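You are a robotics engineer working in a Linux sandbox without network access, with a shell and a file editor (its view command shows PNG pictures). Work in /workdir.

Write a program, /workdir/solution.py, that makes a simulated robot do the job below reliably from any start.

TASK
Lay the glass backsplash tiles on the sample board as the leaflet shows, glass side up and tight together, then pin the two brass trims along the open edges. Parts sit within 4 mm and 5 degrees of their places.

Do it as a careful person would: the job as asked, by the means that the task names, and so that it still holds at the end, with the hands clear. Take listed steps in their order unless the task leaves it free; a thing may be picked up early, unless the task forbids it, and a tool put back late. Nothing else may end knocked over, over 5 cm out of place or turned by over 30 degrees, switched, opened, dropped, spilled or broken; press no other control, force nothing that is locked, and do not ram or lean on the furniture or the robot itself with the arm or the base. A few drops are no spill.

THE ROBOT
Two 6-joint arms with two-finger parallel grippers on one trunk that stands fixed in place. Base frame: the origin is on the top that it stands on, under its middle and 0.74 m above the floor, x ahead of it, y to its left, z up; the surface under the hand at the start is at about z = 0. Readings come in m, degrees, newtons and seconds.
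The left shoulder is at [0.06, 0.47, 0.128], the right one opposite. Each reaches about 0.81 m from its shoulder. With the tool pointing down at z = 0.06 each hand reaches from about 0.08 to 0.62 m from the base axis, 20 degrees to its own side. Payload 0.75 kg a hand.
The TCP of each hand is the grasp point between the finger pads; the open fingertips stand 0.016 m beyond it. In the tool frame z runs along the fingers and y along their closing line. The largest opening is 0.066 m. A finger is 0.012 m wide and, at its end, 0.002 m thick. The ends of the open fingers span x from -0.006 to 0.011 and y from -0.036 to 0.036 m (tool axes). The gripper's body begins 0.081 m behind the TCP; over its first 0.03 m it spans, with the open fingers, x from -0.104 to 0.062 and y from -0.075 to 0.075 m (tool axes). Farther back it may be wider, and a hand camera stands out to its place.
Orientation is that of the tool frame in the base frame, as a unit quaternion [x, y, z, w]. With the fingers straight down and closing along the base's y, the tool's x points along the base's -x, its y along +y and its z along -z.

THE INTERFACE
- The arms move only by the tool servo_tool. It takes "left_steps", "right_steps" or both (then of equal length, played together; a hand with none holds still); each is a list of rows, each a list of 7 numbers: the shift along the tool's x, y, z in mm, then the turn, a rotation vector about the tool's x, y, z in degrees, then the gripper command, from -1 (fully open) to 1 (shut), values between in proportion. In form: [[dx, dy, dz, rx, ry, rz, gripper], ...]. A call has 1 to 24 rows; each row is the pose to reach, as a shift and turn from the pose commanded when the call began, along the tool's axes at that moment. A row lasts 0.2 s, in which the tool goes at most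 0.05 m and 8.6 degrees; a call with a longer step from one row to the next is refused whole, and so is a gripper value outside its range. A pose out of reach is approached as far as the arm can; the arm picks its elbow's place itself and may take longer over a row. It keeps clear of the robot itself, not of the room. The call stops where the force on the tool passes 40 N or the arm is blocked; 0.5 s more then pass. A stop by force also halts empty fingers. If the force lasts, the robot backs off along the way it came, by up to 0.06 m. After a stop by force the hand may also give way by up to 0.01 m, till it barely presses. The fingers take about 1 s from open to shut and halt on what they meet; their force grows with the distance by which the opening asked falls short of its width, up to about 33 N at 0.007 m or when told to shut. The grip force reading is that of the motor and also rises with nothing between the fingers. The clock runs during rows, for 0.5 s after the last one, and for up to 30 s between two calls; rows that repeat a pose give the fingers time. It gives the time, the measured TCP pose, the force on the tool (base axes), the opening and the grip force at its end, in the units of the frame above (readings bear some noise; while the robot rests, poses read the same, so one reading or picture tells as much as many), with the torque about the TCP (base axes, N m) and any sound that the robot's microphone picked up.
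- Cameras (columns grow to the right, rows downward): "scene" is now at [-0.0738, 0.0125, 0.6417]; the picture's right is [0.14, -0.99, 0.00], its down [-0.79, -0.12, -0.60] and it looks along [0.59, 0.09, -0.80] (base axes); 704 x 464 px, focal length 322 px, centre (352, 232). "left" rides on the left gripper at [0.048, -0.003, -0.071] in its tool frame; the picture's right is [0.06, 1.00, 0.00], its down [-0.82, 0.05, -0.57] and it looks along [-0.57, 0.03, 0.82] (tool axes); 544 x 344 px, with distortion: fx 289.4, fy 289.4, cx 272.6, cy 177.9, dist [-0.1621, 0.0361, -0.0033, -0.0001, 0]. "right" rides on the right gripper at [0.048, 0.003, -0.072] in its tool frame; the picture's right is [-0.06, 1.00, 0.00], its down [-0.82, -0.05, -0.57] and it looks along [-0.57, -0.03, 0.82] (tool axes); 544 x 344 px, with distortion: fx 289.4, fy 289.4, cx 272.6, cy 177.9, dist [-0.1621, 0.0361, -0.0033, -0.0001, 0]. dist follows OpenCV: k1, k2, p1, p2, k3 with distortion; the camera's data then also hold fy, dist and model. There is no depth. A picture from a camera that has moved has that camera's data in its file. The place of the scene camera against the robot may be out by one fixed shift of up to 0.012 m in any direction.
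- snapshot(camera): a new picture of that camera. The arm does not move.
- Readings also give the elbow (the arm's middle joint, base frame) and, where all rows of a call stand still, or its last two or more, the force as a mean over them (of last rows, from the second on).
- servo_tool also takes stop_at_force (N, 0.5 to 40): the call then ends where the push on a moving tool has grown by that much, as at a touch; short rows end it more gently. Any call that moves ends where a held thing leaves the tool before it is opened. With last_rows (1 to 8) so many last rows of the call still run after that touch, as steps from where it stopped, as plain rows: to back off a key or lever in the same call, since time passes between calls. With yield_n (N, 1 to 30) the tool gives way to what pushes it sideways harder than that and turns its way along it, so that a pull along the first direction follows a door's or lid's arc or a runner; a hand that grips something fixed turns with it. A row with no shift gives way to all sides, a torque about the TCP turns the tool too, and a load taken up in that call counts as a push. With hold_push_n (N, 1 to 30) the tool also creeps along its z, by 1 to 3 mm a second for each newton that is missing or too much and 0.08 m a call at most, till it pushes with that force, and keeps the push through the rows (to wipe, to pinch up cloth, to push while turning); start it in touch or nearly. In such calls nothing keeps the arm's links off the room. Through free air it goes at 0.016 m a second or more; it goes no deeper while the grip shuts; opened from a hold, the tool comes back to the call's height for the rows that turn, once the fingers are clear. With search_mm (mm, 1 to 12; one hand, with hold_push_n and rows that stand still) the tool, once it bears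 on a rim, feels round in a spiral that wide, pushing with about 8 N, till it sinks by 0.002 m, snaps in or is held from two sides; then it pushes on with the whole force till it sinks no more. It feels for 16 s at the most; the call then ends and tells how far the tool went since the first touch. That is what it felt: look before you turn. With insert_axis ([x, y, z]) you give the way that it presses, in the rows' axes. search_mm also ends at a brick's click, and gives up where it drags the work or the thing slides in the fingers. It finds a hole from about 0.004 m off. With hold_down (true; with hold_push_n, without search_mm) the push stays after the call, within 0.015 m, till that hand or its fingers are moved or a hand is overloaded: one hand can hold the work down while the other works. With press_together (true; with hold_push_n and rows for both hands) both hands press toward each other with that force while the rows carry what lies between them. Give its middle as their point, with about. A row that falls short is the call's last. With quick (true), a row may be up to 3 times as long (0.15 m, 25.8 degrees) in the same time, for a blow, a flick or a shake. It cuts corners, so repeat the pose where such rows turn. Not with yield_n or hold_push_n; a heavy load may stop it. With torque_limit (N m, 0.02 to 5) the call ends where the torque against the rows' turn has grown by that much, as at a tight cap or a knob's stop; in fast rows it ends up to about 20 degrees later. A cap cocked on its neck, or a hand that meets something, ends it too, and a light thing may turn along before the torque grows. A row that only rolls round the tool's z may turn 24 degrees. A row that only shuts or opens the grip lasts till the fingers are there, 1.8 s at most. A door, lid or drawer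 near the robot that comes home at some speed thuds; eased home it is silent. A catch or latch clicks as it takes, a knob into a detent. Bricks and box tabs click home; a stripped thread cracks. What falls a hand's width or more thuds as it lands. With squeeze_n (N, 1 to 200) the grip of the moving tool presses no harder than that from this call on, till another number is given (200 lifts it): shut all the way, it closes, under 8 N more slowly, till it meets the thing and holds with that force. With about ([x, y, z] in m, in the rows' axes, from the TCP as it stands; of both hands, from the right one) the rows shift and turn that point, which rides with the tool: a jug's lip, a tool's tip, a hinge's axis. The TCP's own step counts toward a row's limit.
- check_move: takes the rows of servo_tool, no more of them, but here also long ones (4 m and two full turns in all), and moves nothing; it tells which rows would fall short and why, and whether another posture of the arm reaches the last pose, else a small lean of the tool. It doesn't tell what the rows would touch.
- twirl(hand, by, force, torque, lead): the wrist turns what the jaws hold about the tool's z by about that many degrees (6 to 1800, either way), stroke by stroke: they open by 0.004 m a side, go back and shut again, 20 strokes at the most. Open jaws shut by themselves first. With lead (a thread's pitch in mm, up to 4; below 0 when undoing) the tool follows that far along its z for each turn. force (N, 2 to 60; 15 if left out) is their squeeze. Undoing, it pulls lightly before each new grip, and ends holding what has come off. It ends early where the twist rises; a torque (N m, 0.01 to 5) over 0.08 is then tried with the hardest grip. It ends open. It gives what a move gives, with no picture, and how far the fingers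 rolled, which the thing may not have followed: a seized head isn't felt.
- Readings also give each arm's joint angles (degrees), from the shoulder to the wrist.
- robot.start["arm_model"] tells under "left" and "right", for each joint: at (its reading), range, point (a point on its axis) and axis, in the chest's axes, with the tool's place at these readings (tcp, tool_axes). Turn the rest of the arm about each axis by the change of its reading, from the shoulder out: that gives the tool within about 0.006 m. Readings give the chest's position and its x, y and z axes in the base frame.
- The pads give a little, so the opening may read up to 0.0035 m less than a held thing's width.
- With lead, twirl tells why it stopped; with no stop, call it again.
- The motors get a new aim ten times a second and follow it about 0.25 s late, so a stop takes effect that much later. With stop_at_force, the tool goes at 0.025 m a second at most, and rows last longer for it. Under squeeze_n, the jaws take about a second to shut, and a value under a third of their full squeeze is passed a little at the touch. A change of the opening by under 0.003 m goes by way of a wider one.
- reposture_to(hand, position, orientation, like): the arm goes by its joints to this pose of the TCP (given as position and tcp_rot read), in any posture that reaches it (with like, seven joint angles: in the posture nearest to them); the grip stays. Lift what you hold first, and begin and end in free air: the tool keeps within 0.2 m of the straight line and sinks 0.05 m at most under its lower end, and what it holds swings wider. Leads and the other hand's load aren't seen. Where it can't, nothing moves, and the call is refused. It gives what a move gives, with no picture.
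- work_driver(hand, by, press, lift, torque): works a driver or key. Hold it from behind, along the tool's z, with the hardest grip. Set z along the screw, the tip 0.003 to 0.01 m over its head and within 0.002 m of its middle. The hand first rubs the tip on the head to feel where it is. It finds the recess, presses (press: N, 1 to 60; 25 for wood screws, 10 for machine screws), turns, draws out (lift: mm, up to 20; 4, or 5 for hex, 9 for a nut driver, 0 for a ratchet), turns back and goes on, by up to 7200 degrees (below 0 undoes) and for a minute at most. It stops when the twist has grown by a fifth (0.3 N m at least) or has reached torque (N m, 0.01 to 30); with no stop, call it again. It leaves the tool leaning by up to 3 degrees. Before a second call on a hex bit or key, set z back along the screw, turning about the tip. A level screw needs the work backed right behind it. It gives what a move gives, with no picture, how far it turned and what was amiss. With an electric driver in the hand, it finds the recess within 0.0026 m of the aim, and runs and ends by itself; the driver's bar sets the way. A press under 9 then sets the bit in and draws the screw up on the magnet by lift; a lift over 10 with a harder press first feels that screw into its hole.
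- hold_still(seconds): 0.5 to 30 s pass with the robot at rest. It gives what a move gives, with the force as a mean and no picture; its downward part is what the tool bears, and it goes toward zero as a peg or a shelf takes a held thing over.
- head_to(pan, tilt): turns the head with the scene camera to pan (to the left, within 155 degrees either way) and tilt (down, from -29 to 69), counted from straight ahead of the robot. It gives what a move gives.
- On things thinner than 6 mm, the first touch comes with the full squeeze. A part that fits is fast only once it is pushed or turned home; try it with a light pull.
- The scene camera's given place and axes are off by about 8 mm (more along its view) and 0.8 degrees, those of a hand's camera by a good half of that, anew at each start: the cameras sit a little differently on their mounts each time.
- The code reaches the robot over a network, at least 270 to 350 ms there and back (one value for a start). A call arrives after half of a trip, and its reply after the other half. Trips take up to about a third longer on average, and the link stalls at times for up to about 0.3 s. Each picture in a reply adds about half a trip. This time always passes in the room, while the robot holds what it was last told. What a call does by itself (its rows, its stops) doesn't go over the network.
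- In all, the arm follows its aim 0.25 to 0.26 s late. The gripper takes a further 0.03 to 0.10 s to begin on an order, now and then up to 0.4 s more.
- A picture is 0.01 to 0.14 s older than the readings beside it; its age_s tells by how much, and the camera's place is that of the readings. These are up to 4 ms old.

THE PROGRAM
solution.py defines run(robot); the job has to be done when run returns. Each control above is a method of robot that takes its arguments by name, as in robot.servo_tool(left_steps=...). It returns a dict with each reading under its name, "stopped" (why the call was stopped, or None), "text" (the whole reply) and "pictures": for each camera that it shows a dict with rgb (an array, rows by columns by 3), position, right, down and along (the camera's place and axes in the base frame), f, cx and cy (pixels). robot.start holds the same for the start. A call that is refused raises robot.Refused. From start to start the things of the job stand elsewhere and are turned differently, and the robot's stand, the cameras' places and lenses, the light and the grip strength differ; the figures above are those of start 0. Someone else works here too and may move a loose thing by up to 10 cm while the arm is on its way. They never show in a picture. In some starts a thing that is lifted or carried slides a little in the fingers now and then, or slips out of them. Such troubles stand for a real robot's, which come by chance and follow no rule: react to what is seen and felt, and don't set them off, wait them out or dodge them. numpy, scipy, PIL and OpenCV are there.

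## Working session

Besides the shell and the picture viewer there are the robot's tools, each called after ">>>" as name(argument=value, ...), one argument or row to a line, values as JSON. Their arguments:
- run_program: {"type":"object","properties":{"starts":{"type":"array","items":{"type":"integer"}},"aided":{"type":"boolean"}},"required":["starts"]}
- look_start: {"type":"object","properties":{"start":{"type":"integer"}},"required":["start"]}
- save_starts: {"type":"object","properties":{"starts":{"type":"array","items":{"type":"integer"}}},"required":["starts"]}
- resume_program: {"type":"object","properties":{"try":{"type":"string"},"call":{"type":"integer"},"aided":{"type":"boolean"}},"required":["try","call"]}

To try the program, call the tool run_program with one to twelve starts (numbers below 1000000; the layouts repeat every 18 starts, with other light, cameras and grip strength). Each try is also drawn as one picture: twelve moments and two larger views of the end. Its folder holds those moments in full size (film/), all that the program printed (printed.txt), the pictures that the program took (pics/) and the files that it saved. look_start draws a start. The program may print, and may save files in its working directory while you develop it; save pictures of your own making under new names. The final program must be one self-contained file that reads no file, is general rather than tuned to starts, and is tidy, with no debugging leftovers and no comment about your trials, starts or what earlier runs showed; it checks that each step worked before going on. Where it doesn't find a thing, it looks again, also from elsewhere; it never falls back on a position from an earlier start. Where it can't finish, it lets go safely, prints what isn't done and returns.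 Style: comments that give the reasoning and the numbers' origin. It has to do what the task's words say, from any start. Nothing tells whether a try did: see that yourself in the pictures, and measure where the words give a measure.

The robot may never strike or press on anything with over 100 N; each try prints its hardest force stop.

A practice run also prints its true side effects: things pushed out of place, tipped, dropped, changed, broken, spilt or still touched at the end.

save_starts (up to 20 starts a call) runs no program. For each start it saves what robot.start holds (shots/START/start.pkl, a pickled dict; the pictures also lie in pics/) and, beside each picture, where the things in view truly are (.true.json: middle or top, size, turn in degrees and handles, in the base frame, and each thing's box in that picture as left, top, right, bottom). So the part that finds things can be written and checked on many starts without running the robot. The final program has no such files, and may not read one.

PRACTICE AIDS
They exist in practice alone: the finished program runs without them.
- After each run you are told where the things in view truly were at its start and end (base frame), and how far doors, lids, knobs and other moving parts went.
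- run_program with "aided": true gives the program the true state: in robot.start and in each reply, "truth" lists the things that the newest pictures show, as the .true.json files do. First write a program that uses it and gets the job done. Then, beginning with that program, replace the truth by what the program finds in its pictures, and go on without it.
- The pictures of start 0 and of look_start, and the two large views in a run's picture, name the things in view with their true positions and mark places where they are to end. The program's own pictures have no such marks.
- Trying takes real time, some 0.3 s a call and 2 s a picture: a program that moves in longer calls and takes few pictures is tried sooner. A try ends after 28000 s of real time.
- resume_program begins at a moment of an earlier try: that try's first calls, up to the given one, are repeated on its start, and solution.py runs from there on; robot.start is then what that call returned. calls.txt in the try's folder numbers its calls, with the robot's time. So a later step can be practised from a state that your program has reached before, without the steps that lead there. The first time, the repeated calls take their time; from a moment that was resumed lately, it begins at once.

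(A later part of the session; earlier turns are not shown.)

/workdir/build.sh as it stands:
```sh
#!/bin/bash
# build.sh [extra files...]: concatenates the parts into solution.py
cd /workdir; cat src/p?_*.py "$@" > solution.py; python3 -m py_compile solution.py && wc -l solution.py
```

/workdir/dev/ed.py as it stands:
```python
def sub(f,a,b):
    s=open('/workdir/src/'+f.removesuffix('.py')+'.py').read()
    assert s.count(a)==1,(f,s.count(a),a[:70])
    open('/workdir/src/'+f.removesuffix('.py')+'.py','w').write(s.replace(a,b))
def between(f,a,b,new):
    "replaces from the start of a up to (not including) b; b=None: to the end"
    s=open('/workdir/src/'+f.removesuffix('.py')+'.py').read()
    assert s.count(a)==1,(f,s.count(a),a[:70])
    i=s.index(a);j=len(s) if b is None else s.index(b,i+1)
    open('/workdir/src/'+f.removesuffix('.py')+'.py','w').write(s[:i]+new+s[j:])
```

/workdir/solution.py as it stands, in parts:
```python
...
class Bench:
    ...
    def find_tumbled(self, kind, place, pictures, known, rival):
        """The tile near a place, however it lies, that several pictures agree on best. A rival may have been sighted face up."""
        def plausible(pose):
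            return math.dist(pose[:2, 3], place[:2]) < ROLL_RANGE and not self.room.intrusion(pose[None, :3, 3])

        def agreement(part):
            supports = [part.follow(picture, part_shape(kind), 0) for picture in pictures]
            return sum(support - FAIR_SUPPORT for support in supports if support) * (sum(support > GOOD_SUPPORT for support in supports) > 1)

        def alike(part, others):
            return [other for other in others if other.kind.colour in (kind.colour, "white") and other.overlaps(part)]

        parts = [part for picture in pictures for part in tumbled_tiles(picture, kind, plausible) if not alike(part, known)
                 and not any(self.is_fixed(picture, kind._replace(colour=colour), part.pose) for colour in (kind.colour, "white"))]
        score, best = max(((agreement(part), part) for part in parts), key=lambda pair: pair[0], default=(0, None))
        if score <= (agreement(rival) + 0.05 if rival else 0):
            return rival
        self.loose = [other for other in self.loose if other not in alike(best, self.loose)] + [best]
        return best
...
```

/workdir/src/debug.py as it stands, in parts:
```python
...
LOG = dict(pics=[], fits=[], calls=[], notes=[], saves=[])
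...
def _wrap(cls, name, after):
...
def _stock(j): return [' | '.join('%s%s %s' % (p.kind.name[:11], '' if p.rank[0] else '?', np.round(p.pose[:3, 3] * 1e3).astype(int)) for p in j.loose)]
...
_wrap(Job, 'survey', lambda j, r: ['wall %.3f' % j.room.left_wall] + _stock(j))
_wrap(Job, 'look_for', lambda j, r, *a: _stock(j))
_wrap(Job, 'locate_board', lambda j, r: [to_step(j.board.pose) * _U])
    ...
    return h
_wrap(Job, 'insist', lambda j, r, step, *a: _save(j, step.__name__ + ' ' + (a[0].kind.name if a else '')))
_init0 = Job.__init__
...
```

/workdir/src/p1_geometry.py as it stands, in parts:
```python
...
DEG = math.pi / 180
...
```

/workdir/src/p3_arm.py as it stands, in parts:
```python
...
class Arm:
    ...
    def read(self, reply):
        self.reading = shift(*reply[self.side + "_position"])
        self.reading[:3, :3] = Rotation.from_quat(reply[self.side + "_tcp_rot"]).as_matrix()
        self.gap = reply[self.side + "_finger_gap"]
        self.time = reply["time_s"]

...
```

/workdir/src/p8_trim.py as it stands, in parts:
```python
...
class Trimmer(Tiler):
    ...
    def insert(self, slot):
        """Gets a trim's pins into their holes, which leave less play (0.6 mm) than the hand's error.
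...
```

View /workdir/v/a.png

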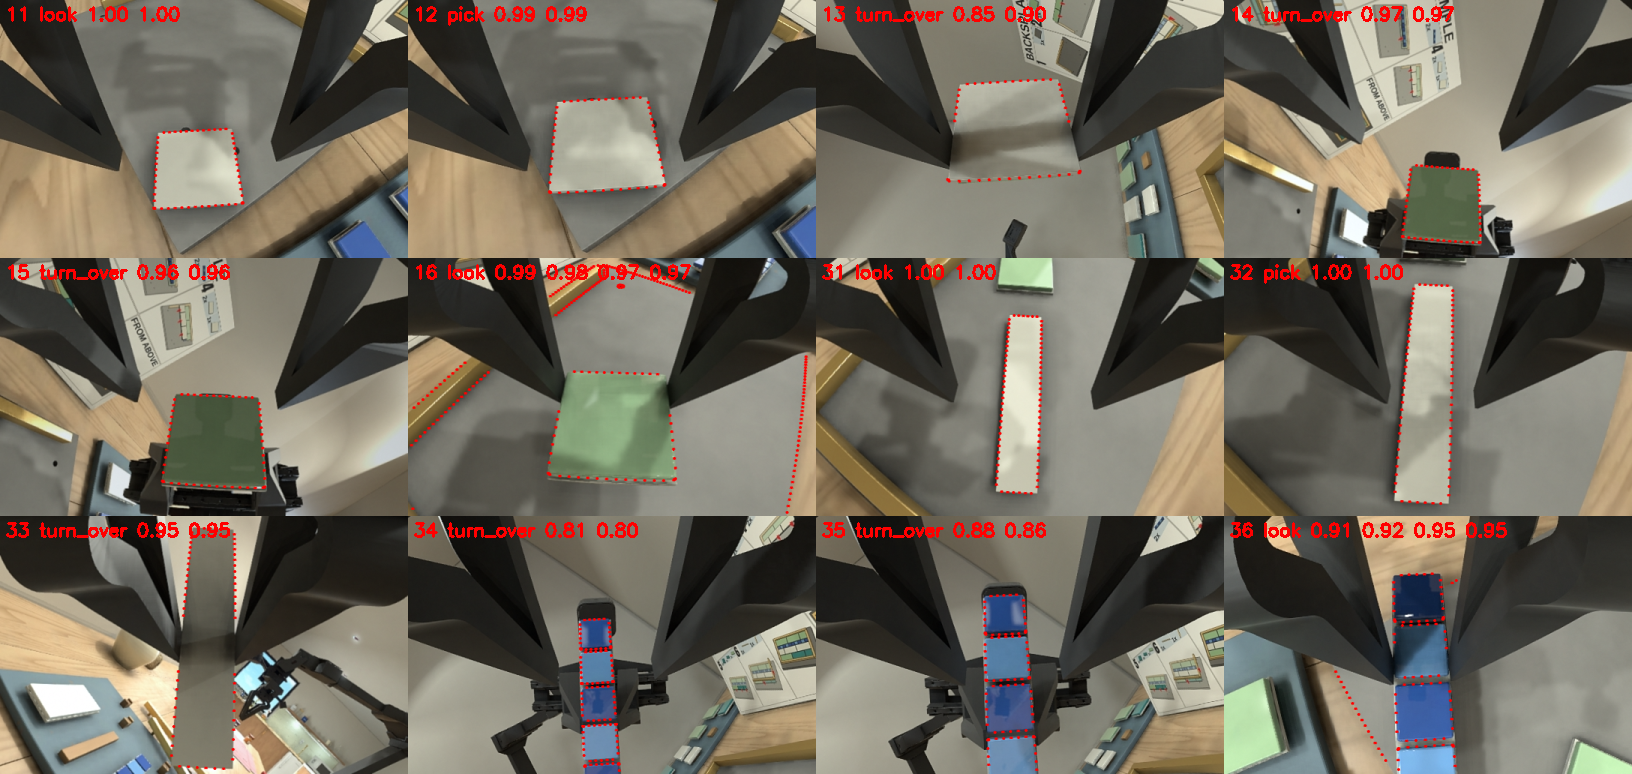

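```bash
cd /workdir && export OMP_NUM_THREADS=1 && python3 - <<'E'
import sys;sys.path.insert(0,'dev')
from ed import *
sub('p6_bench','''        if score <= (agreement(rival) + 0.05 if rival else 0):
''','''        # The outline of a backing also fits a tile that lies face up, so it has to fit clearly better.
        if score <= (agreement(rival) + 0.25 if rival else 0):
''')
s=open('src/debug.py').read()
s=s.replace("(a[0].kind.name if a else '')","(getattr(a[0], 'kind', a[0]).name if a else '')")
s=s.replace("_wrap(Job, 'look_for', lambda j, r, *a: _stock(j))","""def _astray(j, kind, place):
    A = [p for p in j.loose if p.astray and p.kind == kind]; T = [t for q in LOG['pics'][-4:] for t in q['truth'] or [] if t['name'] == kind.name]
    out = [kind.name, np.round(place * 1e3), '->']
    for p in A:
        t = min(T, key=lambda t: math.dist(t['centre'], p.pose[:3, 3]), default=None)
        out += [np.round(p.pose[:3, 3] * 1e3), 'tilt %.0f' % (math.acos(np.clip(p.pose[2, 2], -1, 1)) / DEG), '' if p.rank[0] else '?', t and 'TRUE %s tilt %s' % (np.round(np.array(t['centre']) * 1e3), t['tilt'])]
    return out
_wrap(Job, 'look_for', lambda j, r, *a: _astray(j, *a))""")
open('src/debug.py','w').write(s)
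E
cp -r src old/src_031; ./build.sh src/debug.py dev/x_drop.py
```

```text
2575 solution.py
```

>>> run_program(
  starts=[0,1,2,3,5,7,8,9,10,12,13,14],
  aided=true,
)

```text
start 0: the program ran to its end; ended at 2040 s after 849 calls; force stops 0; side effects: none; picture: runs/031_start0/film.png
truly, at the start (base frame, m): sample board middle [0.367, 0.111, 0.017], turned -79.0 degrees; green tile middle [0.601, 0.578, 0.026], turned -88.0 degrees; green tile middle [0.521, 0.576, 0.026], turned -88.0 degrees; green half tile middle [0.524, 0.456, 0.026], turned -88.0 degrees; blue mosaic strip middle [0.367, -0.155, 0.026], turned -88.0 degrees; blue mosaic strip middle [0.422, -0.154, 0.026], turned -88.0 degrees; white half tile middle [0.444, 0.453, 0.026], turned -88.0 degrees; white tile middle [0.487, -0.149, 0.026], turned -88.0 degrees; white tile middle [0.441, 0.573, 0.026], turned -88.0 degrees; green tile middle [0.302, -0.154, 0.026], turned -88.0 degrees; teal tile middle [0.361, 0.571, 0.026], turned -88.0 degrees; teal half tile middle [0.604, 0.458, 0.026], turned -88.0 degrees; short brass trim middle [0.339, -0.294, 0.026], turned -23.0 degrees; long brass trim middle [0.345, -0.397, 0.012], turned 174.0 degrees; trim board middle [0.388, -0.207, 0.015], turned -88.0 degrees; tile board middle [0.492, 0.53, 0.011], turned -88.0 degrees
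truly, at the end (base frame, m): sample board middle [0.367, 0.111, 0.017], turned -79.0 degrees; green tile middle [0.446, 0.111, 0.024], turned 101.0 degrees; green tile middle [0.427, 0.209, 0.024], turned 101.0 degrees; green half tile middle [0.46, 0.038, 0.024], turned -169.0 degrees; blue mosaic strip middle [0.393, 0.19, 0.024], turned -79.0 degrees; blue mosaic strip middle [0.417, 0.068, 0.024], turned -79.0 degrees; white half tile middle [0.35, 0.22, 0.024], turned -169.0 degrees; white tile middle [0.383, 0.049, 0.024], turned -79.0 degrees; white tile middle [0.364, 0.146, 0.024], turned 101.0 degrees; green tile middle [0.305, 0.186, 0.024], turned -79.0 degrees; teal tile middle [0.325, 0.088, 0.024], turned 101.0 degrees; teal half tile middle [0.339, 0.014, 0.024], turned -169.0 degrees; short brass trim middle [0.399, -0.007, 0.023], turned 11.0 degrees; long brass trim middle [0.322, -0.206, 0.026], turned 130.0 degrees; tile board middle [0.492, 0.53, 0.011], turned -88.0 degrees; trim board middle [0.389, -0.206, 0.015], turned -88.0 degrees
t=1237 Trouble: the left fingers came down on something
t=1277 Trouble: the left fingers came down on something
t=1338 Trouble: the left fingers came down on something
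t=1945 Trouble: no long brass trim was found
t=2031 Trouble: no long brass trim was found
t=2031 FAILED after 12 drops, 12 laid: test: not found
calls 849 pics 260 sim s 2039.7 cpu 293

start 1: the program ran to its end; ended at 1880 s after 879 calls; force stops 0; side effects: none; picture: runs/031_start1/film.png
truly, at the start (base frame, m): sample board middle [0.313, 0.116, 0.017], turned -94.0 degrees; green tile middle [0.453, 0.571, 0.026], turned -77.0 degrees; green tile middle [0.375, 0.553, 0.026], turned -77.0 degrees; green half tile middle [0.403, 0.436, 0.026], turned -77.0 degrees; white half tile middle [0.325, 0.418, 0.026], turned -77.0 degrees; white tile middle [0.297, 0.535, 0.026], turned -77.0 degrees; teal half tile middle [0.48, 0.455, 0.026], turned -77.0 degrees; short brass trim middle [0.283, -0.242, 0.028], turned -2.0 degrees; long brass trim middle [0.226, -0.336, 0.012], turned -179.0 degrees; round vase middle [0.6, -0.51, 0.095], turned 110.0 degrees; tile board middle [0.356, 0.502, 0.011], turned -77.0 degrees; trim board middle [0.285, -0.192, 0.015], turned -92.0 degrees; leaflet middle [0.584, 0.095, 0.133], turned -84.0 degrees
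truly, at the end (base frame, m): sample board middle [0.313, 0.116, 0.017], turned -94.0 degrees; green tile middle [0.396, 0.196, 0.024], turned 86.0 degrees; green tile middle [0.39, 0.096, 0.024], turned 86.0 degrees; green half tile middle [0.384, 0.022, 0.024], turned 176.0 degrees; blue mosaic strip middle [0.359, 0.186, 0.024], turned 86.0 degrees; blue mosaic strip middle [0.35, 0.062, 0.024], turned -94.0 degrees; white half tile middle [0.324, 0.226, 0.024], turned 176.0 degrees; white tile middle [0.312, 0.052, 0.024], turned -94.0 degrees; white tile middle [0.319, 0.151, 0.024], turned 86.0 degrees; green tile middle [0.273, 0.204, 0.024], turned -94.0 degrees; teal tile middle [0.266, 0.105, 0.024], turned -94.0 degrees; teal half tile middle [0.261, 0.031, 0.024], turned 176.0 degrees; short brass trim middle [0.313, -0.006, 0.023], turned -4.0 degrees; long brass trim middle [0.235, 0.137, 0.023], turned 86.0 degrees; tile board middle [0.356, 0.502, 0.011], turned -77.0 degrees; trim board middle [0.285, -0.192, 0.015], turned -92.0 degrees
t=1372 Trouble: the left arm fell short of its goal
t=1765 Trouble: the right arm can't reach [0.2 0.1 0.1]
calls 879 pics 194 sim s 1879.8 cpu 350

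start 2: the program ran to its end; ended at 1925 s after 750 calls; force stops 0; side effects: none; picture: runs/031_start2/film.png
truly, at the start (base frame, m): sample board middle [0.386, 0.012, 0.017], turned -91.0 degrees; green tile middle [0.516, 0.454, 0.026], turned -79.0 degrees; green tile middle [0.438, 0.438, 0.026], turned -79.0 degrees; green half tile middle [0.462, 0.32, 0.026], turned -79.0 degrees; blue mosaic strip middle [0.333, -0.257, 0.026], turned -95.0 degrees; blue mosaic strip middle [0.388, -0.262, 0.026], turned -95.0 degrees; white half tile middle [0.383, 0.304, 0.026], turned -79.0 degrees; white tile middle [0.453, -0.265, 0.026], turned -95.0 degrees; white tile middle [0.359, 0.422, 0.026], turned -79.0 degrees; green tile middle [0.268, -0.248, 0.026], turned -95.0 degrees; teal tile middle [0.281, 0.406, 0.026], turned -79.0 degrees; teal half tile middle [0.54, 0.336, 0.026], turned -79.0 degrees; long brass trim middle [0.339, -0.41, 0.028], turned -5.0 degrees; tile board middle [0.417, 0.388, 0.011], turned -79.0 degrees; trim board middle [0.348, -0.311, 0.015], turned -95.0 degrees; leaflet middle [0.652, 0.001, 0.133], turned -94.0 degrees
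truly, at the end (base frame, m): sample board middle [0.386, 0.012, 0.017], turned -91.0 degrees; green half tile middle [0.463, -0.078, 0.024], turned -1.0 degrees; blue mosaic strip middle [0.426, -0.041, 0.024], turned -91.0 degrees; white tile middle [0.389, -0.052, 0.024], turned -91.0 degrees; teal tile middle [0.34, -0.002, 0.024], turned -91.0 degrees; teal half tile middle [0.339, -0.076, 0.024], turned 179.0 degrees; short brass trim middle [0.394, -0.11, 0.023], turned 179.0 degrees; long brass trim middle [0.307, 0.029, 0.023], turned 89.0 degrees; tile board middle [0.417, 0.388, 0.011], turned -79.0 degrees; trim board middle [0.348, -0.311, 0.015], turned -95.0 degrees; round vase middle [0.65, -0.61, 0.095], turned 110.0 degrees; pink glass column middle [0.335, 0.415, -0.229], turned -90.0 degrees; scroll arm middle [0.275, 0.288, -0.231], turned -90.0 degrees; scroll arm middle [0.375, 0.288, -0.231], turned -90.0 degrees; scroll arm middle [0.175, 0.288, -0.231], turned -90.0 degrees
t=439 Trouble: the left fingers came down on something
calls 750 pics 207 sim s 1924.5 cpu 337

start 3: the program ran to its end; ended at 2502 s after 1141 calls; force stops 0; side effects: none; picture: runs/031_start3/film.png
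truly, at the start (base frame, m): sample board middle [0.315, 0.076, 0.017], turned -166.0 degrees; green tile middle [0.459, 0.433, 0.026], turned -93.0 degrees; green tile middle [0.379, 0.437, 0.026], turned -93.0 degrees; green half tile middle [0.373, 0.318, 0.026], turned -93.0 degrees; blue mosaic strip middle [0.37, -0.204, 0.026], turned -96.0 degrees; blue mosaic strip middle [0.424, -0.21, 0.026], turned -96.0 degrees; white half tile middle [0.293, 0.322, 0.026], turned -93.0 degrees; white tile middle [0.489, -0.214, 0.026], turned -96.0 degrees; white tile middle [0.299, 0.441, 0.026], turned -93.0 degrees; green tile middle [0.305, -0.194, 0.026], turned -96.0 degrees; teal tile middle [0.219, 0.445, 0.026], turned -93.0 degrees; teal half tile middle [0.453, 0.314, 0.026], turned -93.0 degrees; short brass trim middle [0.271, -0.303, 0.021], turned 162.0 degrees; long brass trim middle [0.333, -0.417, 0.012], turned -2.0 degrees; trim board middle [0.384, -0.258, 0.015], turned -96.0 degrees; tile board middle [0.347, 0.394, 0.011], turned -93.0 degrees
truly, at the end (base frame, m): sample board middle [0.316, 0.075, 0.017], turned -166.0 degrees; green tile middle [0.32, -0.003, 0.024], turned -166.0 degrees; green tile middle [0.417, 0.02, 0.024], turned -166.0 degrees; green half tile middle [0.247, -0.021, 0.024], turned -76.0 degrees; blue mosaic strip middle [0.396, 0.053, 0.024], turned -166.0 degrees; blue mosaic strip middle [0.275, 0.024, 0.024], turned 14.0 degrees; white half tile middle [0.423, 0.098, 0.024], turned 14.0 degrees; white tile middle [0.254, 0.057, 0.024], turned -166.0 degrees; white tile middle [0.351, 0.08, 0.024], turned 14.0 degrees; green tile middle [0.388, 0.14, 0.024], turned 14.0 degrees; teal tile middle [0.291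, 0.117, 0.024], turned -166.0 degrees; teal half tile middle [0.218, 0.099, 0.024], turned -76.0 degrees; short brass trim middle [0.199, 0.038, 0.023], turned -76.0 degrees; long brass trim middle [0.312, 0.156, 0.023], turned 14.0 degrees; tile board middle [0.347, 0.394, 0.011], turned -93.0 degrees; trim board middle [0.384, -0.258, 0.015], turned -96.0 degrees
t=964 Trouble: the white half tile is no longer at [0.4 0.1 0. ]
t=1043 Trouble: the fingers shut to 0 mm on the white half tile
t=1872 Trouble: the left arm fell short of its goal
t=2134 Trouble: the right arm stopped in row 8 (right hand): the held thing left the tool; the commanded pose is now the measured one
calls 1141 pics 246 sim s 2501.9 cpu 730

start 5: the program ran to its end; ended at 2307 s after 941 calls; force stops 0; side effects: none; picture: runs/031_start5/film.png
truly, at the start (base frame, m): sample board middle [0.35, 0.096, 0.017], turned -86.0 degrees; green tile middle [0.502, 0.522, 0.026], turned -100.0 degrees; green tile middle [0.423, 0.536, 0.026], turned -100.0 degrees; green half tile middle [0.403, 0.418, 0.026], turned -100.0 degrees; blue mosaic strip middle [0.299, -0.212, 0.026], turned -95.0 degrees; blue mosaic strip middle [0.354, -0.217, 0.026], turned -95.0 degrees; white half tile middle [0.324, 0.431, 0.026], turned -100.0 degrees; white tile middle [0.419, -0.219, 0.026], turned -95.0 degrees; white tile middle [0.344, 0.55, 0.026], turned -100.0 degrees; green tile middle [0.234, -0.204, 0.026], turned -95.0 degrees; teal tile middle [0.265, 0.563, 0.026], turned -100.0 degrees; teal half tile middle [0.481, 0.404, 0.026], turned -100.0 degrees; short brass trim middle [0.31, -0.316, 0.028], turned -5.0 degrees; long brass trim middle [0.156, -0.139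, 0.012], turned 76.0 degrees; trim board middle [0.315, -0.266, 0.015], turned -95.0 degrees; tile board middle [0.386, 0.497, 0.011], turned -100.0 degrees
truly, at the end (base frame, m): sample board middle [0.351, 0.096, 0.017], turned -86.0 degrees; green tile middle [0.429, 0.086, 0.024], turned 94.0 degrees; green tile middle [0.423, 0.186, 0.024], turned 94.0 degrees; green half tile middle [0.434, 0.012, 0.024], turned 94.0 degrees; blue mosaic strip middle [0.386, 0.171, 0.024], turned -86.0 degrees; blue mosaic strip middle [0.394, 0.046, 0.024], turned 94.0 degrees; white half tile middle [0.347, 0.206, 0.024], turned -176.0 degrees; white tile middle [0.352, 0.131, 0.024], turned -86.0 degrees; white tile middle [0.358, 0.032, 0.024], turned 94.0 degrees; green tile middle [0.299, 0.178, 0.024], turned -86.0 degrees; teal tile middle [0.305, 0.078, 0.024], turned -86.0 degrees; teal half tile middle [0.31, 0.004, 0.024], turned -176.0 degrees; short brass trim middle [0.367, -0.026, 0.023], turned 4.0 degrees; long brass trim middle [0.27, 0.106, 0.023], turned 94.0 degrees; tile board middle [0.386, 0.498, 0.011], turned -99.0 degrees; trim board middle [0.315, -0.266, 0.015], turned -95.0 degrees
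t=1211 Trouble: the white tile is no longer at [ 0.5 -0.   0. ]
t=1900 Trouble: the short brass trim doesn't sit in its holes
t=2090 Trouble: the fingers shut to 0 mm on the long brass trim
calls 941 pics 250 sim s 2306.7 cpu 373

start 7: the program ran to its end; ended at 886 s after 382 calls; force stops 2, the hardest at 52 N; side effects: none; picture: runs/031_start7/film.png
truly, at the start (base frame, m): sample board middle [0.305, 0.076, 0.017], turned 9.0 degrees; green tile middle [0.547, 0.458, 0.026], turned -93.0 degrees; green half tile middle [0.46, 0.344, 0.026], turned -93.0 degrees; blue mosaic strip middle [0.316, -0.188, 0.026], turned -88.0 degrees; blue mosaic strip middle [0.371, -0.186, 0.026], turned -88.0 degrees; white half tile middle [0.38, 0.348, 0.026], turned -93.0 degrees; white tile middle [0.435, -0.181, 0.026], turned -88.0 degrees; white tile middle [0.388, 0.468, 0.026], turned -93.0 degrees; green tile middle [0.251, -0.188, 0.026], turned -88.0 degrees; teal tile middle [0.308, 0.473, 0.026], turned -93.0 degrees; teal half tile middle [0.54, 0.339, 0.026], turned -93.0 degrees; short brass trim middle [0.352, -0.311, 0.026], turned -178.0 degrees; long brass trim middle [0.28, -0.405, 0.019], turned -29.0 degrees; trim board middle [0.338, -0.24, 0.015], turned -88.0 degrees; leaflet middle [0.653, 0.038, 0.133], turned -97.0 degrees; tile board middle [0.435, 0.42, 0.011], turned -93.0 degrees
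truly, at the end (base frame, m): sample board middle [0.222, 0.1, 0.017], turned 9.0 degrees; blue mosaic strip middle [0.316, -0.188, 0.026], turned -88.0 degrees; white tile middle [0.22, 0.015, 0.03], turned -172.0 degrees; white tile middle [0.328, 0.133, 0.044], turned 129.0 degrees; green tile middle [0.217, 0.017, 0.038], turned -171.0 degrees; teal tile middle [0.332, 0.093, 0.04], turned 126.0 degrees; short brass trim middle [0.352, -0.311, 0.026], turned -178.0 degrees; long brass trim middle [0.28, -0.405, 0.019], turned -29.0 degrees; tile board middle [0.435, 0.42, 0.011], turned -93.0 degrees; trim board middle [0.338, -0.24, 0.015], turned -88.0 degrees; round vase middle [0.65, -0.56, 0.095], turned 110.0 degrees; scroll arm middle [0.275, 0.338, -0.231], turned -90.0 degrees; scroll arm middle [0.175, 0.338, -0.231], turned -90.0 degrees
t=240 Trouble: the left arm stopped in row 4 (left hand): the force on the tool passed its limit at 52 N (the readings are from after the stop); the commanded pose is now the m
t=360 Trouble: the left fingers came down on something
t=407 Trouble: the left fingers came down on something
t=427 Trouble: the left fingers came down on something
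t=471 Trouble: the left fingers came down on something
t=490 Trouble: the left fingers came down on something
t=589 Trouble: the left fingers came down on something
t=600 Trouble: the left fingers came down on something
t=611 Trouble: the left fingers came down on something
t=611 FAILED after 1 drops, 0 laid: the left fingers came down on something
calls 382 pics 102 sim s 886.0 cpu 144

start 8: the program ran to its end; ended at 2198 s after 980 calls; force stops 0; side effects: none; picture: runs/031_start8/film.png
truly, at the start (base frame, m): sample board middle [0.33, -0.065, 0.017], turned -90.0 degrees; green tile middle [0.437, 0.334, 0.026], turned -105.0 degrees; green tile middle [0.36, 0.355, 0.026], turned -105.0 degrees; green half tile middle [0.328, 0.24, 0.026], turned -105.0 degrees; blue mosaic strip middle [0.375, -0.331, 0.026], turned -92.0 degrees; white tile middle [0.44, -0.33, 0.026], turned -92.0 degrees; white tile middle [0.282, 0.377, 0.026], turned -105.0 degrees; green tile middle [0.255, -0.323, 0.026], turned -92.0 degrees; teal tile middle [0.205, 0.398, 0.026], turned -105.0 degrees; teal half tile middle [0.405, 0.218, 0.026], turned -105.0 degrees; short brass trim middle [0.336, -0.431, 0.028], turned -2.0 degrees; long brass trim middle [0.268, -0.514, 0.019], turned 25.0 degrees; trim board middle [0.338, -0.381, 0.015], turned -92.0 degrees; leaflet middle [0.62, -0.04, 0.133], turned -90.0 degrees; tile board middle [0.319, 0.32, 0.011], turned -105.0 degrees; round vase middle [0.6, -0.66, 0.095], turned 110.0 degrees
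truly, at the end (base frame, m): sample board middle [0.329, -0.065, 0.017], turned -90.0 degrees; green tile middle [0.283, 0.02, 0.024], turned -90.0 degrees; green half tile middle [0.408, -0.153, 0.024], turned -180.0 degrees; blue mosaic strip middle [0.37, 0.008, 0.024], turned -90.0 degrees; blue mosaic strip middle [0.37, -0.117, 0.024], turned -90.0 degrees; white tile middle [0.333, -0.029, 0.024], turned -90.0 degrees; white tile middle [0.333, -0.129, 0.024], turned -90.0 degrees; green tile middle [0.407, -0.079, 0.024], turned -90.0 degrees; teal tile middle [0.283, -0.08, 0.024], turned -90.0 degrees; short brass trim middle [0.339, -0.186, 0.023], turned -180.0 degrees; long brass trim middle [0.25, -0.05, 0.023], turned -90.0 degrees; trim board middle [0.338, -0.386, 0.015], turned -92.0 degrees; tile board middle [0.319, 0.32, 0.011], turned -105.0 degrees; round vase middle [0.6, -0.66, 0.095], turned 110.0 degrees; pink glass column middle [0.285, 0.365, -0.229], turned -90.0 degrees
t=433 Trouble: the right fingers came down on something
t=650 Trouble: the right fingers came down on something
t=660 Trouble: the right fingers came down on something
t=669 Trouble: the right fingers came down on something
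t=1767 Trouble: the right fingers came down on something
t=2110 Trouble: the long brass trim doesn't sit in its holes
calls 980 pics 243 sim s 2197.4 cpu 350

start 9: the program ran to its end; ended at 2185 s after 855 calls; force stops 0; side effects: none; picture: runs/031_start9/film.png
truly, at the start (base frame, m): sample board middle [0.344, 0.001, 0.017], turned 175.0 degrees; green tile middle [0.427, 0.37, 0.026], turned -79.0 degrees; green tile middle [0.349, 0.354, 0.026], turned -79.0 degrees; green half tile middle [0.373, 0.236, 0.026], turned -79.0 degrees; blue mosaic strip middle [0.288, -0.242, 0.026], turned -89.0 degrees; blue mosaic strip middle [0.343, -0.241, 0.026], turned -89.0 degrees; white half tile middle [0.294, 0.221, 0.026], turned -79.0 degrees; white tile middle [0.408, -0.237, 0.026], turned -89.0 degrees; white tile middle [0.27, 0.338, 0.026], turned -79.0 degrees; green tile middle [0.223, -0.241, 0.026], turned -89.0 degrees; teal tile middle [0.192, 0.322, 0.026], turned -79.0 degrees; teal half tile middle [0.451, 0.252, 0.026], turned -79.0 degrees; short brass trim middle [0.31, -0.344, 0.028], turned 1.0 degrees; long brass trim middle [0.34, -0.448, 0.012], turned 6.0 degrees; trim board middle [0.309, -0.294, 0.015], turned -89.0 degrees; tile board middle [0.328, 0.304, 0.011], turned -79.0 degrees
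truly, at the end (base frame, m): sample board middle [0.344, 0.001, 0.017], turned 175.0 degrees; green tile middle [0.432, 0.04, 0.024], turned -5.0 degrees; green tile middle [0.323, -0.076, 0.024], turned 175.0 degrees; green half tile middle [0.249, -0.07, 0.024], turned -95.0 degrees; blue mosaic strip middle [0.413, -0.046, 0.024], turned -5.0 degrees; blue mosaic strip middle [0.289, -0.036, 0.024], turned 175.0 degrees; white half tile middle [0.453, -0.012, 0.024], turned -95.0 degrees; white tile middle [0.28, 0.002, 0.024], turned 175.0 degrees; white tile middle [0.379, -0.006, 0.024], turned -5.0 degrees; green tile middle [0.422, -0.084, 0.024], turned 175.0 degrees; teal tile middle [0.333, 0.048, 0.024], turned -5.0 degrees; teal half tile middle [0.259, 0.054, 0.024], turned -95.0 degrees; short brass trim middle [0.222, 0.001, 0.023], turned 86.0 degrees; long brass trim middle [0.366, 0.078, 0.023], turned -5.0 degrees; tile board middle [0.328, 0.304, 0.011], turned -79.0 degrees; trim board middle [0.309, -0.294, 0.015], turned -89.0 degrees
t=524 Trouble: the right fingers came down on something
t=535 Trouble: the right fingers came down on something
t=579 Trouble: the right fingers came down on something
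t=588 Trouble: the right fingers came down on something
t=604 Trouble: the left fingers came down on something
t=614 Trouble: the left fingers came down on something
t=623 Trouble: the left fingers came down on something
t=639 Trouble: the right fingers came down on something
t=678 Trouble: the blue mosaic strip is no longer at [ 0.3 -0.2  0. ]
t=735 Trouble: the blue mosaic strip is no longer at [ 0.5 -0.   0. ]
t=754 Trouble: the left fingers came down on something
calls 855 pics 232 sim s 2185.0 cpu 430

start 10: the program ran to its end; ended at 2001 s after 798 calls; force stops 0; side effects: none; picture: runs/031_start10/film.png
truly, at the start (base frame, m): sample board middle [0.409, 0.051, 0.017], turned -86.0 degrees; green tile middle [0.453, 0.49, 0.026], turned -88.0 degrees; green half tile middle [0.459, 0.37, 0.026], turned -88.0 degrees; blue mosaic strip middle [0.35, -0.203, 0.026], turned -90.0 degrees; blue mosaic strip middle [0.405, -0.203, 0.026], turned -90.0 degrees; white half tile middle [0.379, 0.367, 0.026], turned -88.0 degrees; white tile middle [0.47, -0.2, 0.026], turned -90.0 degrees; green tile middle [0.285, -0.2, 0.026], turned -90.0 degrees; teal half tile middle [0.538, 0.374, 0.026], turned -88.0 degrees; short brass trim middle [0.302, -0.393, 0.012], turned -5.0 degrees; long brass trim middle [0.195, -0.13, 0.012], turned 74.0 degrees; trim board middle [0.37, -0.255, 0.015], turned -90.0 degrees; leaflet middle [0.672, 0.045, 0.133], turned -89.0 degrees; tile board middle [0.425, 0.444, 0.011], turned -88.0 degrees
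truly, at the end (base frame, m): sample board middle [0.409, 0.051, 0.017], turned -86.0 degrees; green tile middle [0.488, 0.042, 0.024], turned -86.0 degrees; green tile middle [0.48, 0.142, 0.024], turned -86.0 degrees; green half tile middle [0.493, -0.032, 0.024], turned -86.0 degrees; blue mosaic strip middle [0.444, 0.126, 0.024], turned -86.0 degrees; blue mosaic strip middle [0.454, 0.002, 0.024], turned -86.0 degrees; white half tile middle [0.404, 0.161, 0.024], turned -176.0 degrees; white tile middle [0.417, -0.013, 0.024], turned -86.0 degrees; white tile middle [0.41, 0.087, 0.024], turned 94.0 degrees; green tile middle [0.357, 0.132, 0.024], turned -86.0 degrees; teal tile middle [0.364, 0.033, 0.024], turned -86.0 degrees; teal half tile middle [0.37, -0.041, 0.024], turned -176.0 degrees; short brass trim middle [0.427, -0.07, 0.023], turned -176.0 degrees; long brass trim middle [0.329, 0.06, 0.023], turned 94.0 degrees; tile board middle [0.425, 0.444, 0.011], turned -88.0 degrees; trim board middle [0.37, -0.255, 0.015], turned -90.0 degrees
t=273 Trouble: the left fingers came down on something
t=889 Trouble: the white half tile is no longer at [0.4 0.2 0. ]
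calls 798 pics 221 sim s 2000.5 cpu 382

start 12: the program ran to its end; ended at 719 s after 371 calls; force stops 0; side effects: none; picture: runs/031_start12/film.png
truly, at the start (base frame, m): sample board middle [0.302, 0.107, 0.017], turned -4.0 degrees; green tile middle [0.459, 0.454, 0.026], turned -85.0 degrees; green tile middle [0.379, 0.447, 0.026], turned -85.0 degrees; green half tile middle [0.389, 0.328, 0.026], turned -85.0 degrees; blue mosaic strip middle [0.318, -0.209, 0.026], turned -93.0 degrees; blue mosaic strip middle [0.373, -0.212, 0.026], turned -93.0 degrees; white half tile middle [0.309, 0.321, 0.026], turned -85.0 degrees; white tile middle [0.438, -0.212, 0.026], turned -93.0 degrees; white tile middle [0.299, 0.44, 0.026], turned -85.0 degrees; teal half tile middle [0.469, 0.334, 0.026], turned -85.0 degrees; short brass trim middle [0.332, -0.312, 0.028], turned -3.0 degrees; long brass trim middle [0.375, -0.435, 0.019], turned -144.0 degrees; tile board middle [0.353, 0.4, 0.011], turned -85.0 degrees; trim board middle [0.335, -0.262, 0.015], turned -93.0 degrees; leaflet middle [0.668, 0.071, 0.133], turned -91.0 degrees
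truly, at the end (base frame, m): sample board middle [0.302, 0.107, 0.017], turned -4.0 degrees; blue mosaic strip middle [0.318, -0.209, 0.026], turned -93.0 degrees; blue mosaic strip middle [0.36, -0.158, 0.023], turned -93.0 degrees; white tile middle [0.439, -0.213, 0.026], turned -93.0 degrees; white tile middle [0.279, 0.032, 0.024], turned -64.0 degrees; green tile middle [0.232, -0.069, 0.004], turned -94.0 degrees; teal tile middle [0.242, 0.095, 0.03], turned -64.0 degrees; teal half tile middle [0.279, 0.029, 0.032], turned -64.0 degrees; short brass trim middle [0.332, -0.312, 0.028], turned -3.0 degrees; long brass trim middle [0.375, -0.435, 0.019], turned -144.0 degrees; tile board middle [0.359, 0.413, 0.011], turned -81.0 degrees; trim board middle [0.335, -0.262, 0.015], turned -93.0 degrees; round vase middle [0.65, -0.56, 0.095], turned 110.0 degrees; scroll arm middle [0.275, 0.338, -0.231], turned -90.0 degrees; scroll arm middle [0.375, 0.338, -0.231], turned -90.0 degrees; scroll arm middle [0.175, 0.338, -0.231], turned -90.0 degrees
t=266 Trouble: the left fingers came down on something
t=409 Trouble: the left fingers came down on something
t=419 Trouble: the left fingers came down on something
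t=429 Trouble: the left fingers came down on something
t=439 Trouble: the left fingers came down on something
t=457 Trouble: the left fingers came down on something
t=475 Trouble: the left fingers came down on something
t=494 Trouble: the left fingers came down on something
t=514 Trouble: the left fingers came down on something
t=514 FAILED after 1 drops, 1 laid: the left fingers came down on something
calls 371 pics 87 sim s 718.8 cpu 119

start 13: the program ran to its end; ended at 2123 s after 1021 calls; force stops 0; side effects: none; picture: runs/031_start13/film.png
truly, at the start (base frame, m): sample board middle [0.288, 0.045, 0.017], turned 88.0 degrees; green tile middle [0.451, 0.469, 0.026], turned -96.0 degrees; green tile middle [0.371, 0.477, 0.026], turned -96.0 degrees; green half tile middle [0.36, 0.358, 0.026], turned -96.0 degrees; blue mosaic strip middle [0.293, -0.233, 0.026], turned -81.0 degrees; blue mosaic strip middle [0.348, -0.225, 0.026], turned -81.0 degrees; white half tile middle [0.28, 0.365, 0.026], turned -96.0 degrees; white tile middle [0.412, -0.212, 0.026], turned -81.0 degrees; white tile middle [0.292, 0.485, 0.026], turned -96.0 degrees; teal half tile middle [0.439, 0.35, 0.026], turned -96.0 degrees; short brass trim middle [0.342, -0.461, 0.012], turned 153.0 degrees; long brass trim middle [0.336, -0.38, 0.028], turned 9.0 degrees; trim board middle [0.321, -0.281, 0.015], turned -81.0 degrees; tile board middle [0.337, 0.435, 0.011], turned -96.0 degrees; leaflet middle [0.623, 0.043, 0.133], turned -93.0 degrees
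truly, at the end (base frame, m): sample board middle [0.288, 0.045, 0.017], turned 88.0 degrees; green tile middle [0.33, -0.043, 0.024], turned 88.0 degrees; white half tile middle [0.28, -0.065, 0.024], turned -92.0 degrees; white tile middle [0.287, 0.109, 0.024], turned -92.0 degrees; white tile middle [0.283, 0.009, 0.024], turned 88.0 degrees; teal tile middle [0.335, 0.057, 0.024], turned -92.0 degrees; teal half tile middle [0.338, 0.132, 0.024], turned 178.0 degrees; short brass trim middle [0.284, 0.167, 0.023], turned 178.0 degrees; long brass trim middle [0.366, 0.026, 0.023], turned 88.0 degrees; tile board middle [0.337, 0.435, 0.011], turned -96.0 degrees; trim board middle [0.321, -0.281, 0.015], turned -81.0 degrees; round vase middle [0.6, -0.56, 0.095], turned 110.0 degrees; scroll arm middle [0.225, 0.338, -0.231], turned -90.0 degrees; scroll arm middle [0.125, 0.338, -0.231], turned -90.0 degrees
t=1134 Trouble: the left arm stopped in row 9 (left hand): the held thing left the tool; the commanded pose is now the measured one
t=1264 Trouble: the left arm fell short of its goal
t=1264 Trouble: no hand can bring the teal tile to its place
t=1485 Trouble: the teal half tile is no longer at [0.3 0.  0. ]
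t=1939 Trouble: the long brass trim is no longer at [ 0.4 -0.1  0. ]
calls 1021 pics 223 sim s 2122.4 cpu 376

start 14: the program ran to its end; ended at 2025 s after 1204 calls; force stops 0; side effects: none; picture: runs/031_start14/film.png
truly, at the start (base frame, m): sample board middle [0.251, 0.063, 0.017], turned -166.0 degrees; green tile middle [0.553, 0.454, 0.026], turned -92.0 degrees; green tile middle [0.473, 0.458, 0.026], turned -92.0 degrees; green half tile middle [0.468, 0.338, 0.026], turned -92.0 degrees; blue mosaic strip middle [0.301, -0.215, 0.026], turned -78.0 degrees; blue mosaic strip middle [0.355, -0.204, 0.026], turned -78.0 degrees; white half tile middle [0.388, 0.341, 0.026], turned -92.0 degrees; white tile middle [0.418, -0.187, 0.026], turned -78.0 degrees; white tile middle [0.393, 0.461, 0.026], turned -92.0 degrees; green tile middle [0.237, -0.227, 0.026], turned -78.0 degrees; teal tile middle [0.313, 0.465, 0.026], turned -92.0 degrees; teal half tile middle [0.548, 0.335, 0.026], turned -92.0 degrees; short brass trim middle [0.343, -0.311, 0.028], turned 12.0 degrees; long brass trim middle [0.353, -0.36, 0.028], turned 12.0 degrees; trim board middle [0.332, -0.262, 0.015], turned -78.0 degrees; tile board middle [0.441, 0.414, 0.011], turned -92.0 degrees
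truly, at the end (base frame, m): sample board middle [0.251, 0.066, 0.017], turned -166.0 degrees; green tile middle [0.322, 0.132, 0.024], turned -166.0 degrees; green tile middle [0.352, 0.012, 0.024], turned -166.0 degrees; green half tile middle [0.183, -0.031, 0.024], turned 14.0 degrees; blue mosaic strip middle [0.331, 0.045, 0.024], turned 14.0 degrees; blue mosaic strip middle [0.21, 0.014, 0.024], turned -166.0 degrees; white half tile middle [0.358, 0.09, 0.024], turned 14.0 degrees; white tile middle [0.189, 0.047, 0.024], turned 14.0 degrees; white tile middle [0.286, 0.071, 0.024], turned -166.0 degrees; green tile middle [0.256, -0.013, 0.024], turned -166.0 degrees; teal tile middle [0.225, 0.108, 0.024], turned 14.0 degrees; teal half tile middle [0.153, 0.09, 0.024], turned -76.0 degrees; short brass trim middle [0.135, 0.028, 0.023], turned 104.0 degrees; long brass trim middle [0.246, 0.147, 0.023], turned 14.0 degrees; tile board middle [0.441, 0.414, 0.011], turned -92.0 degrees; trim board middle [0.332, -0.262, 0.015], turned -78.0 degrees
t=676 Trouble: the right fingers came down on something
t=694 Trouble: the fingers shut to 0 mm on the blue mosaic strip
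t=1374 Trouble: the left arm fell short of its goal
calls 1204 pics 202 sim s 2025.2 cpu 326
```

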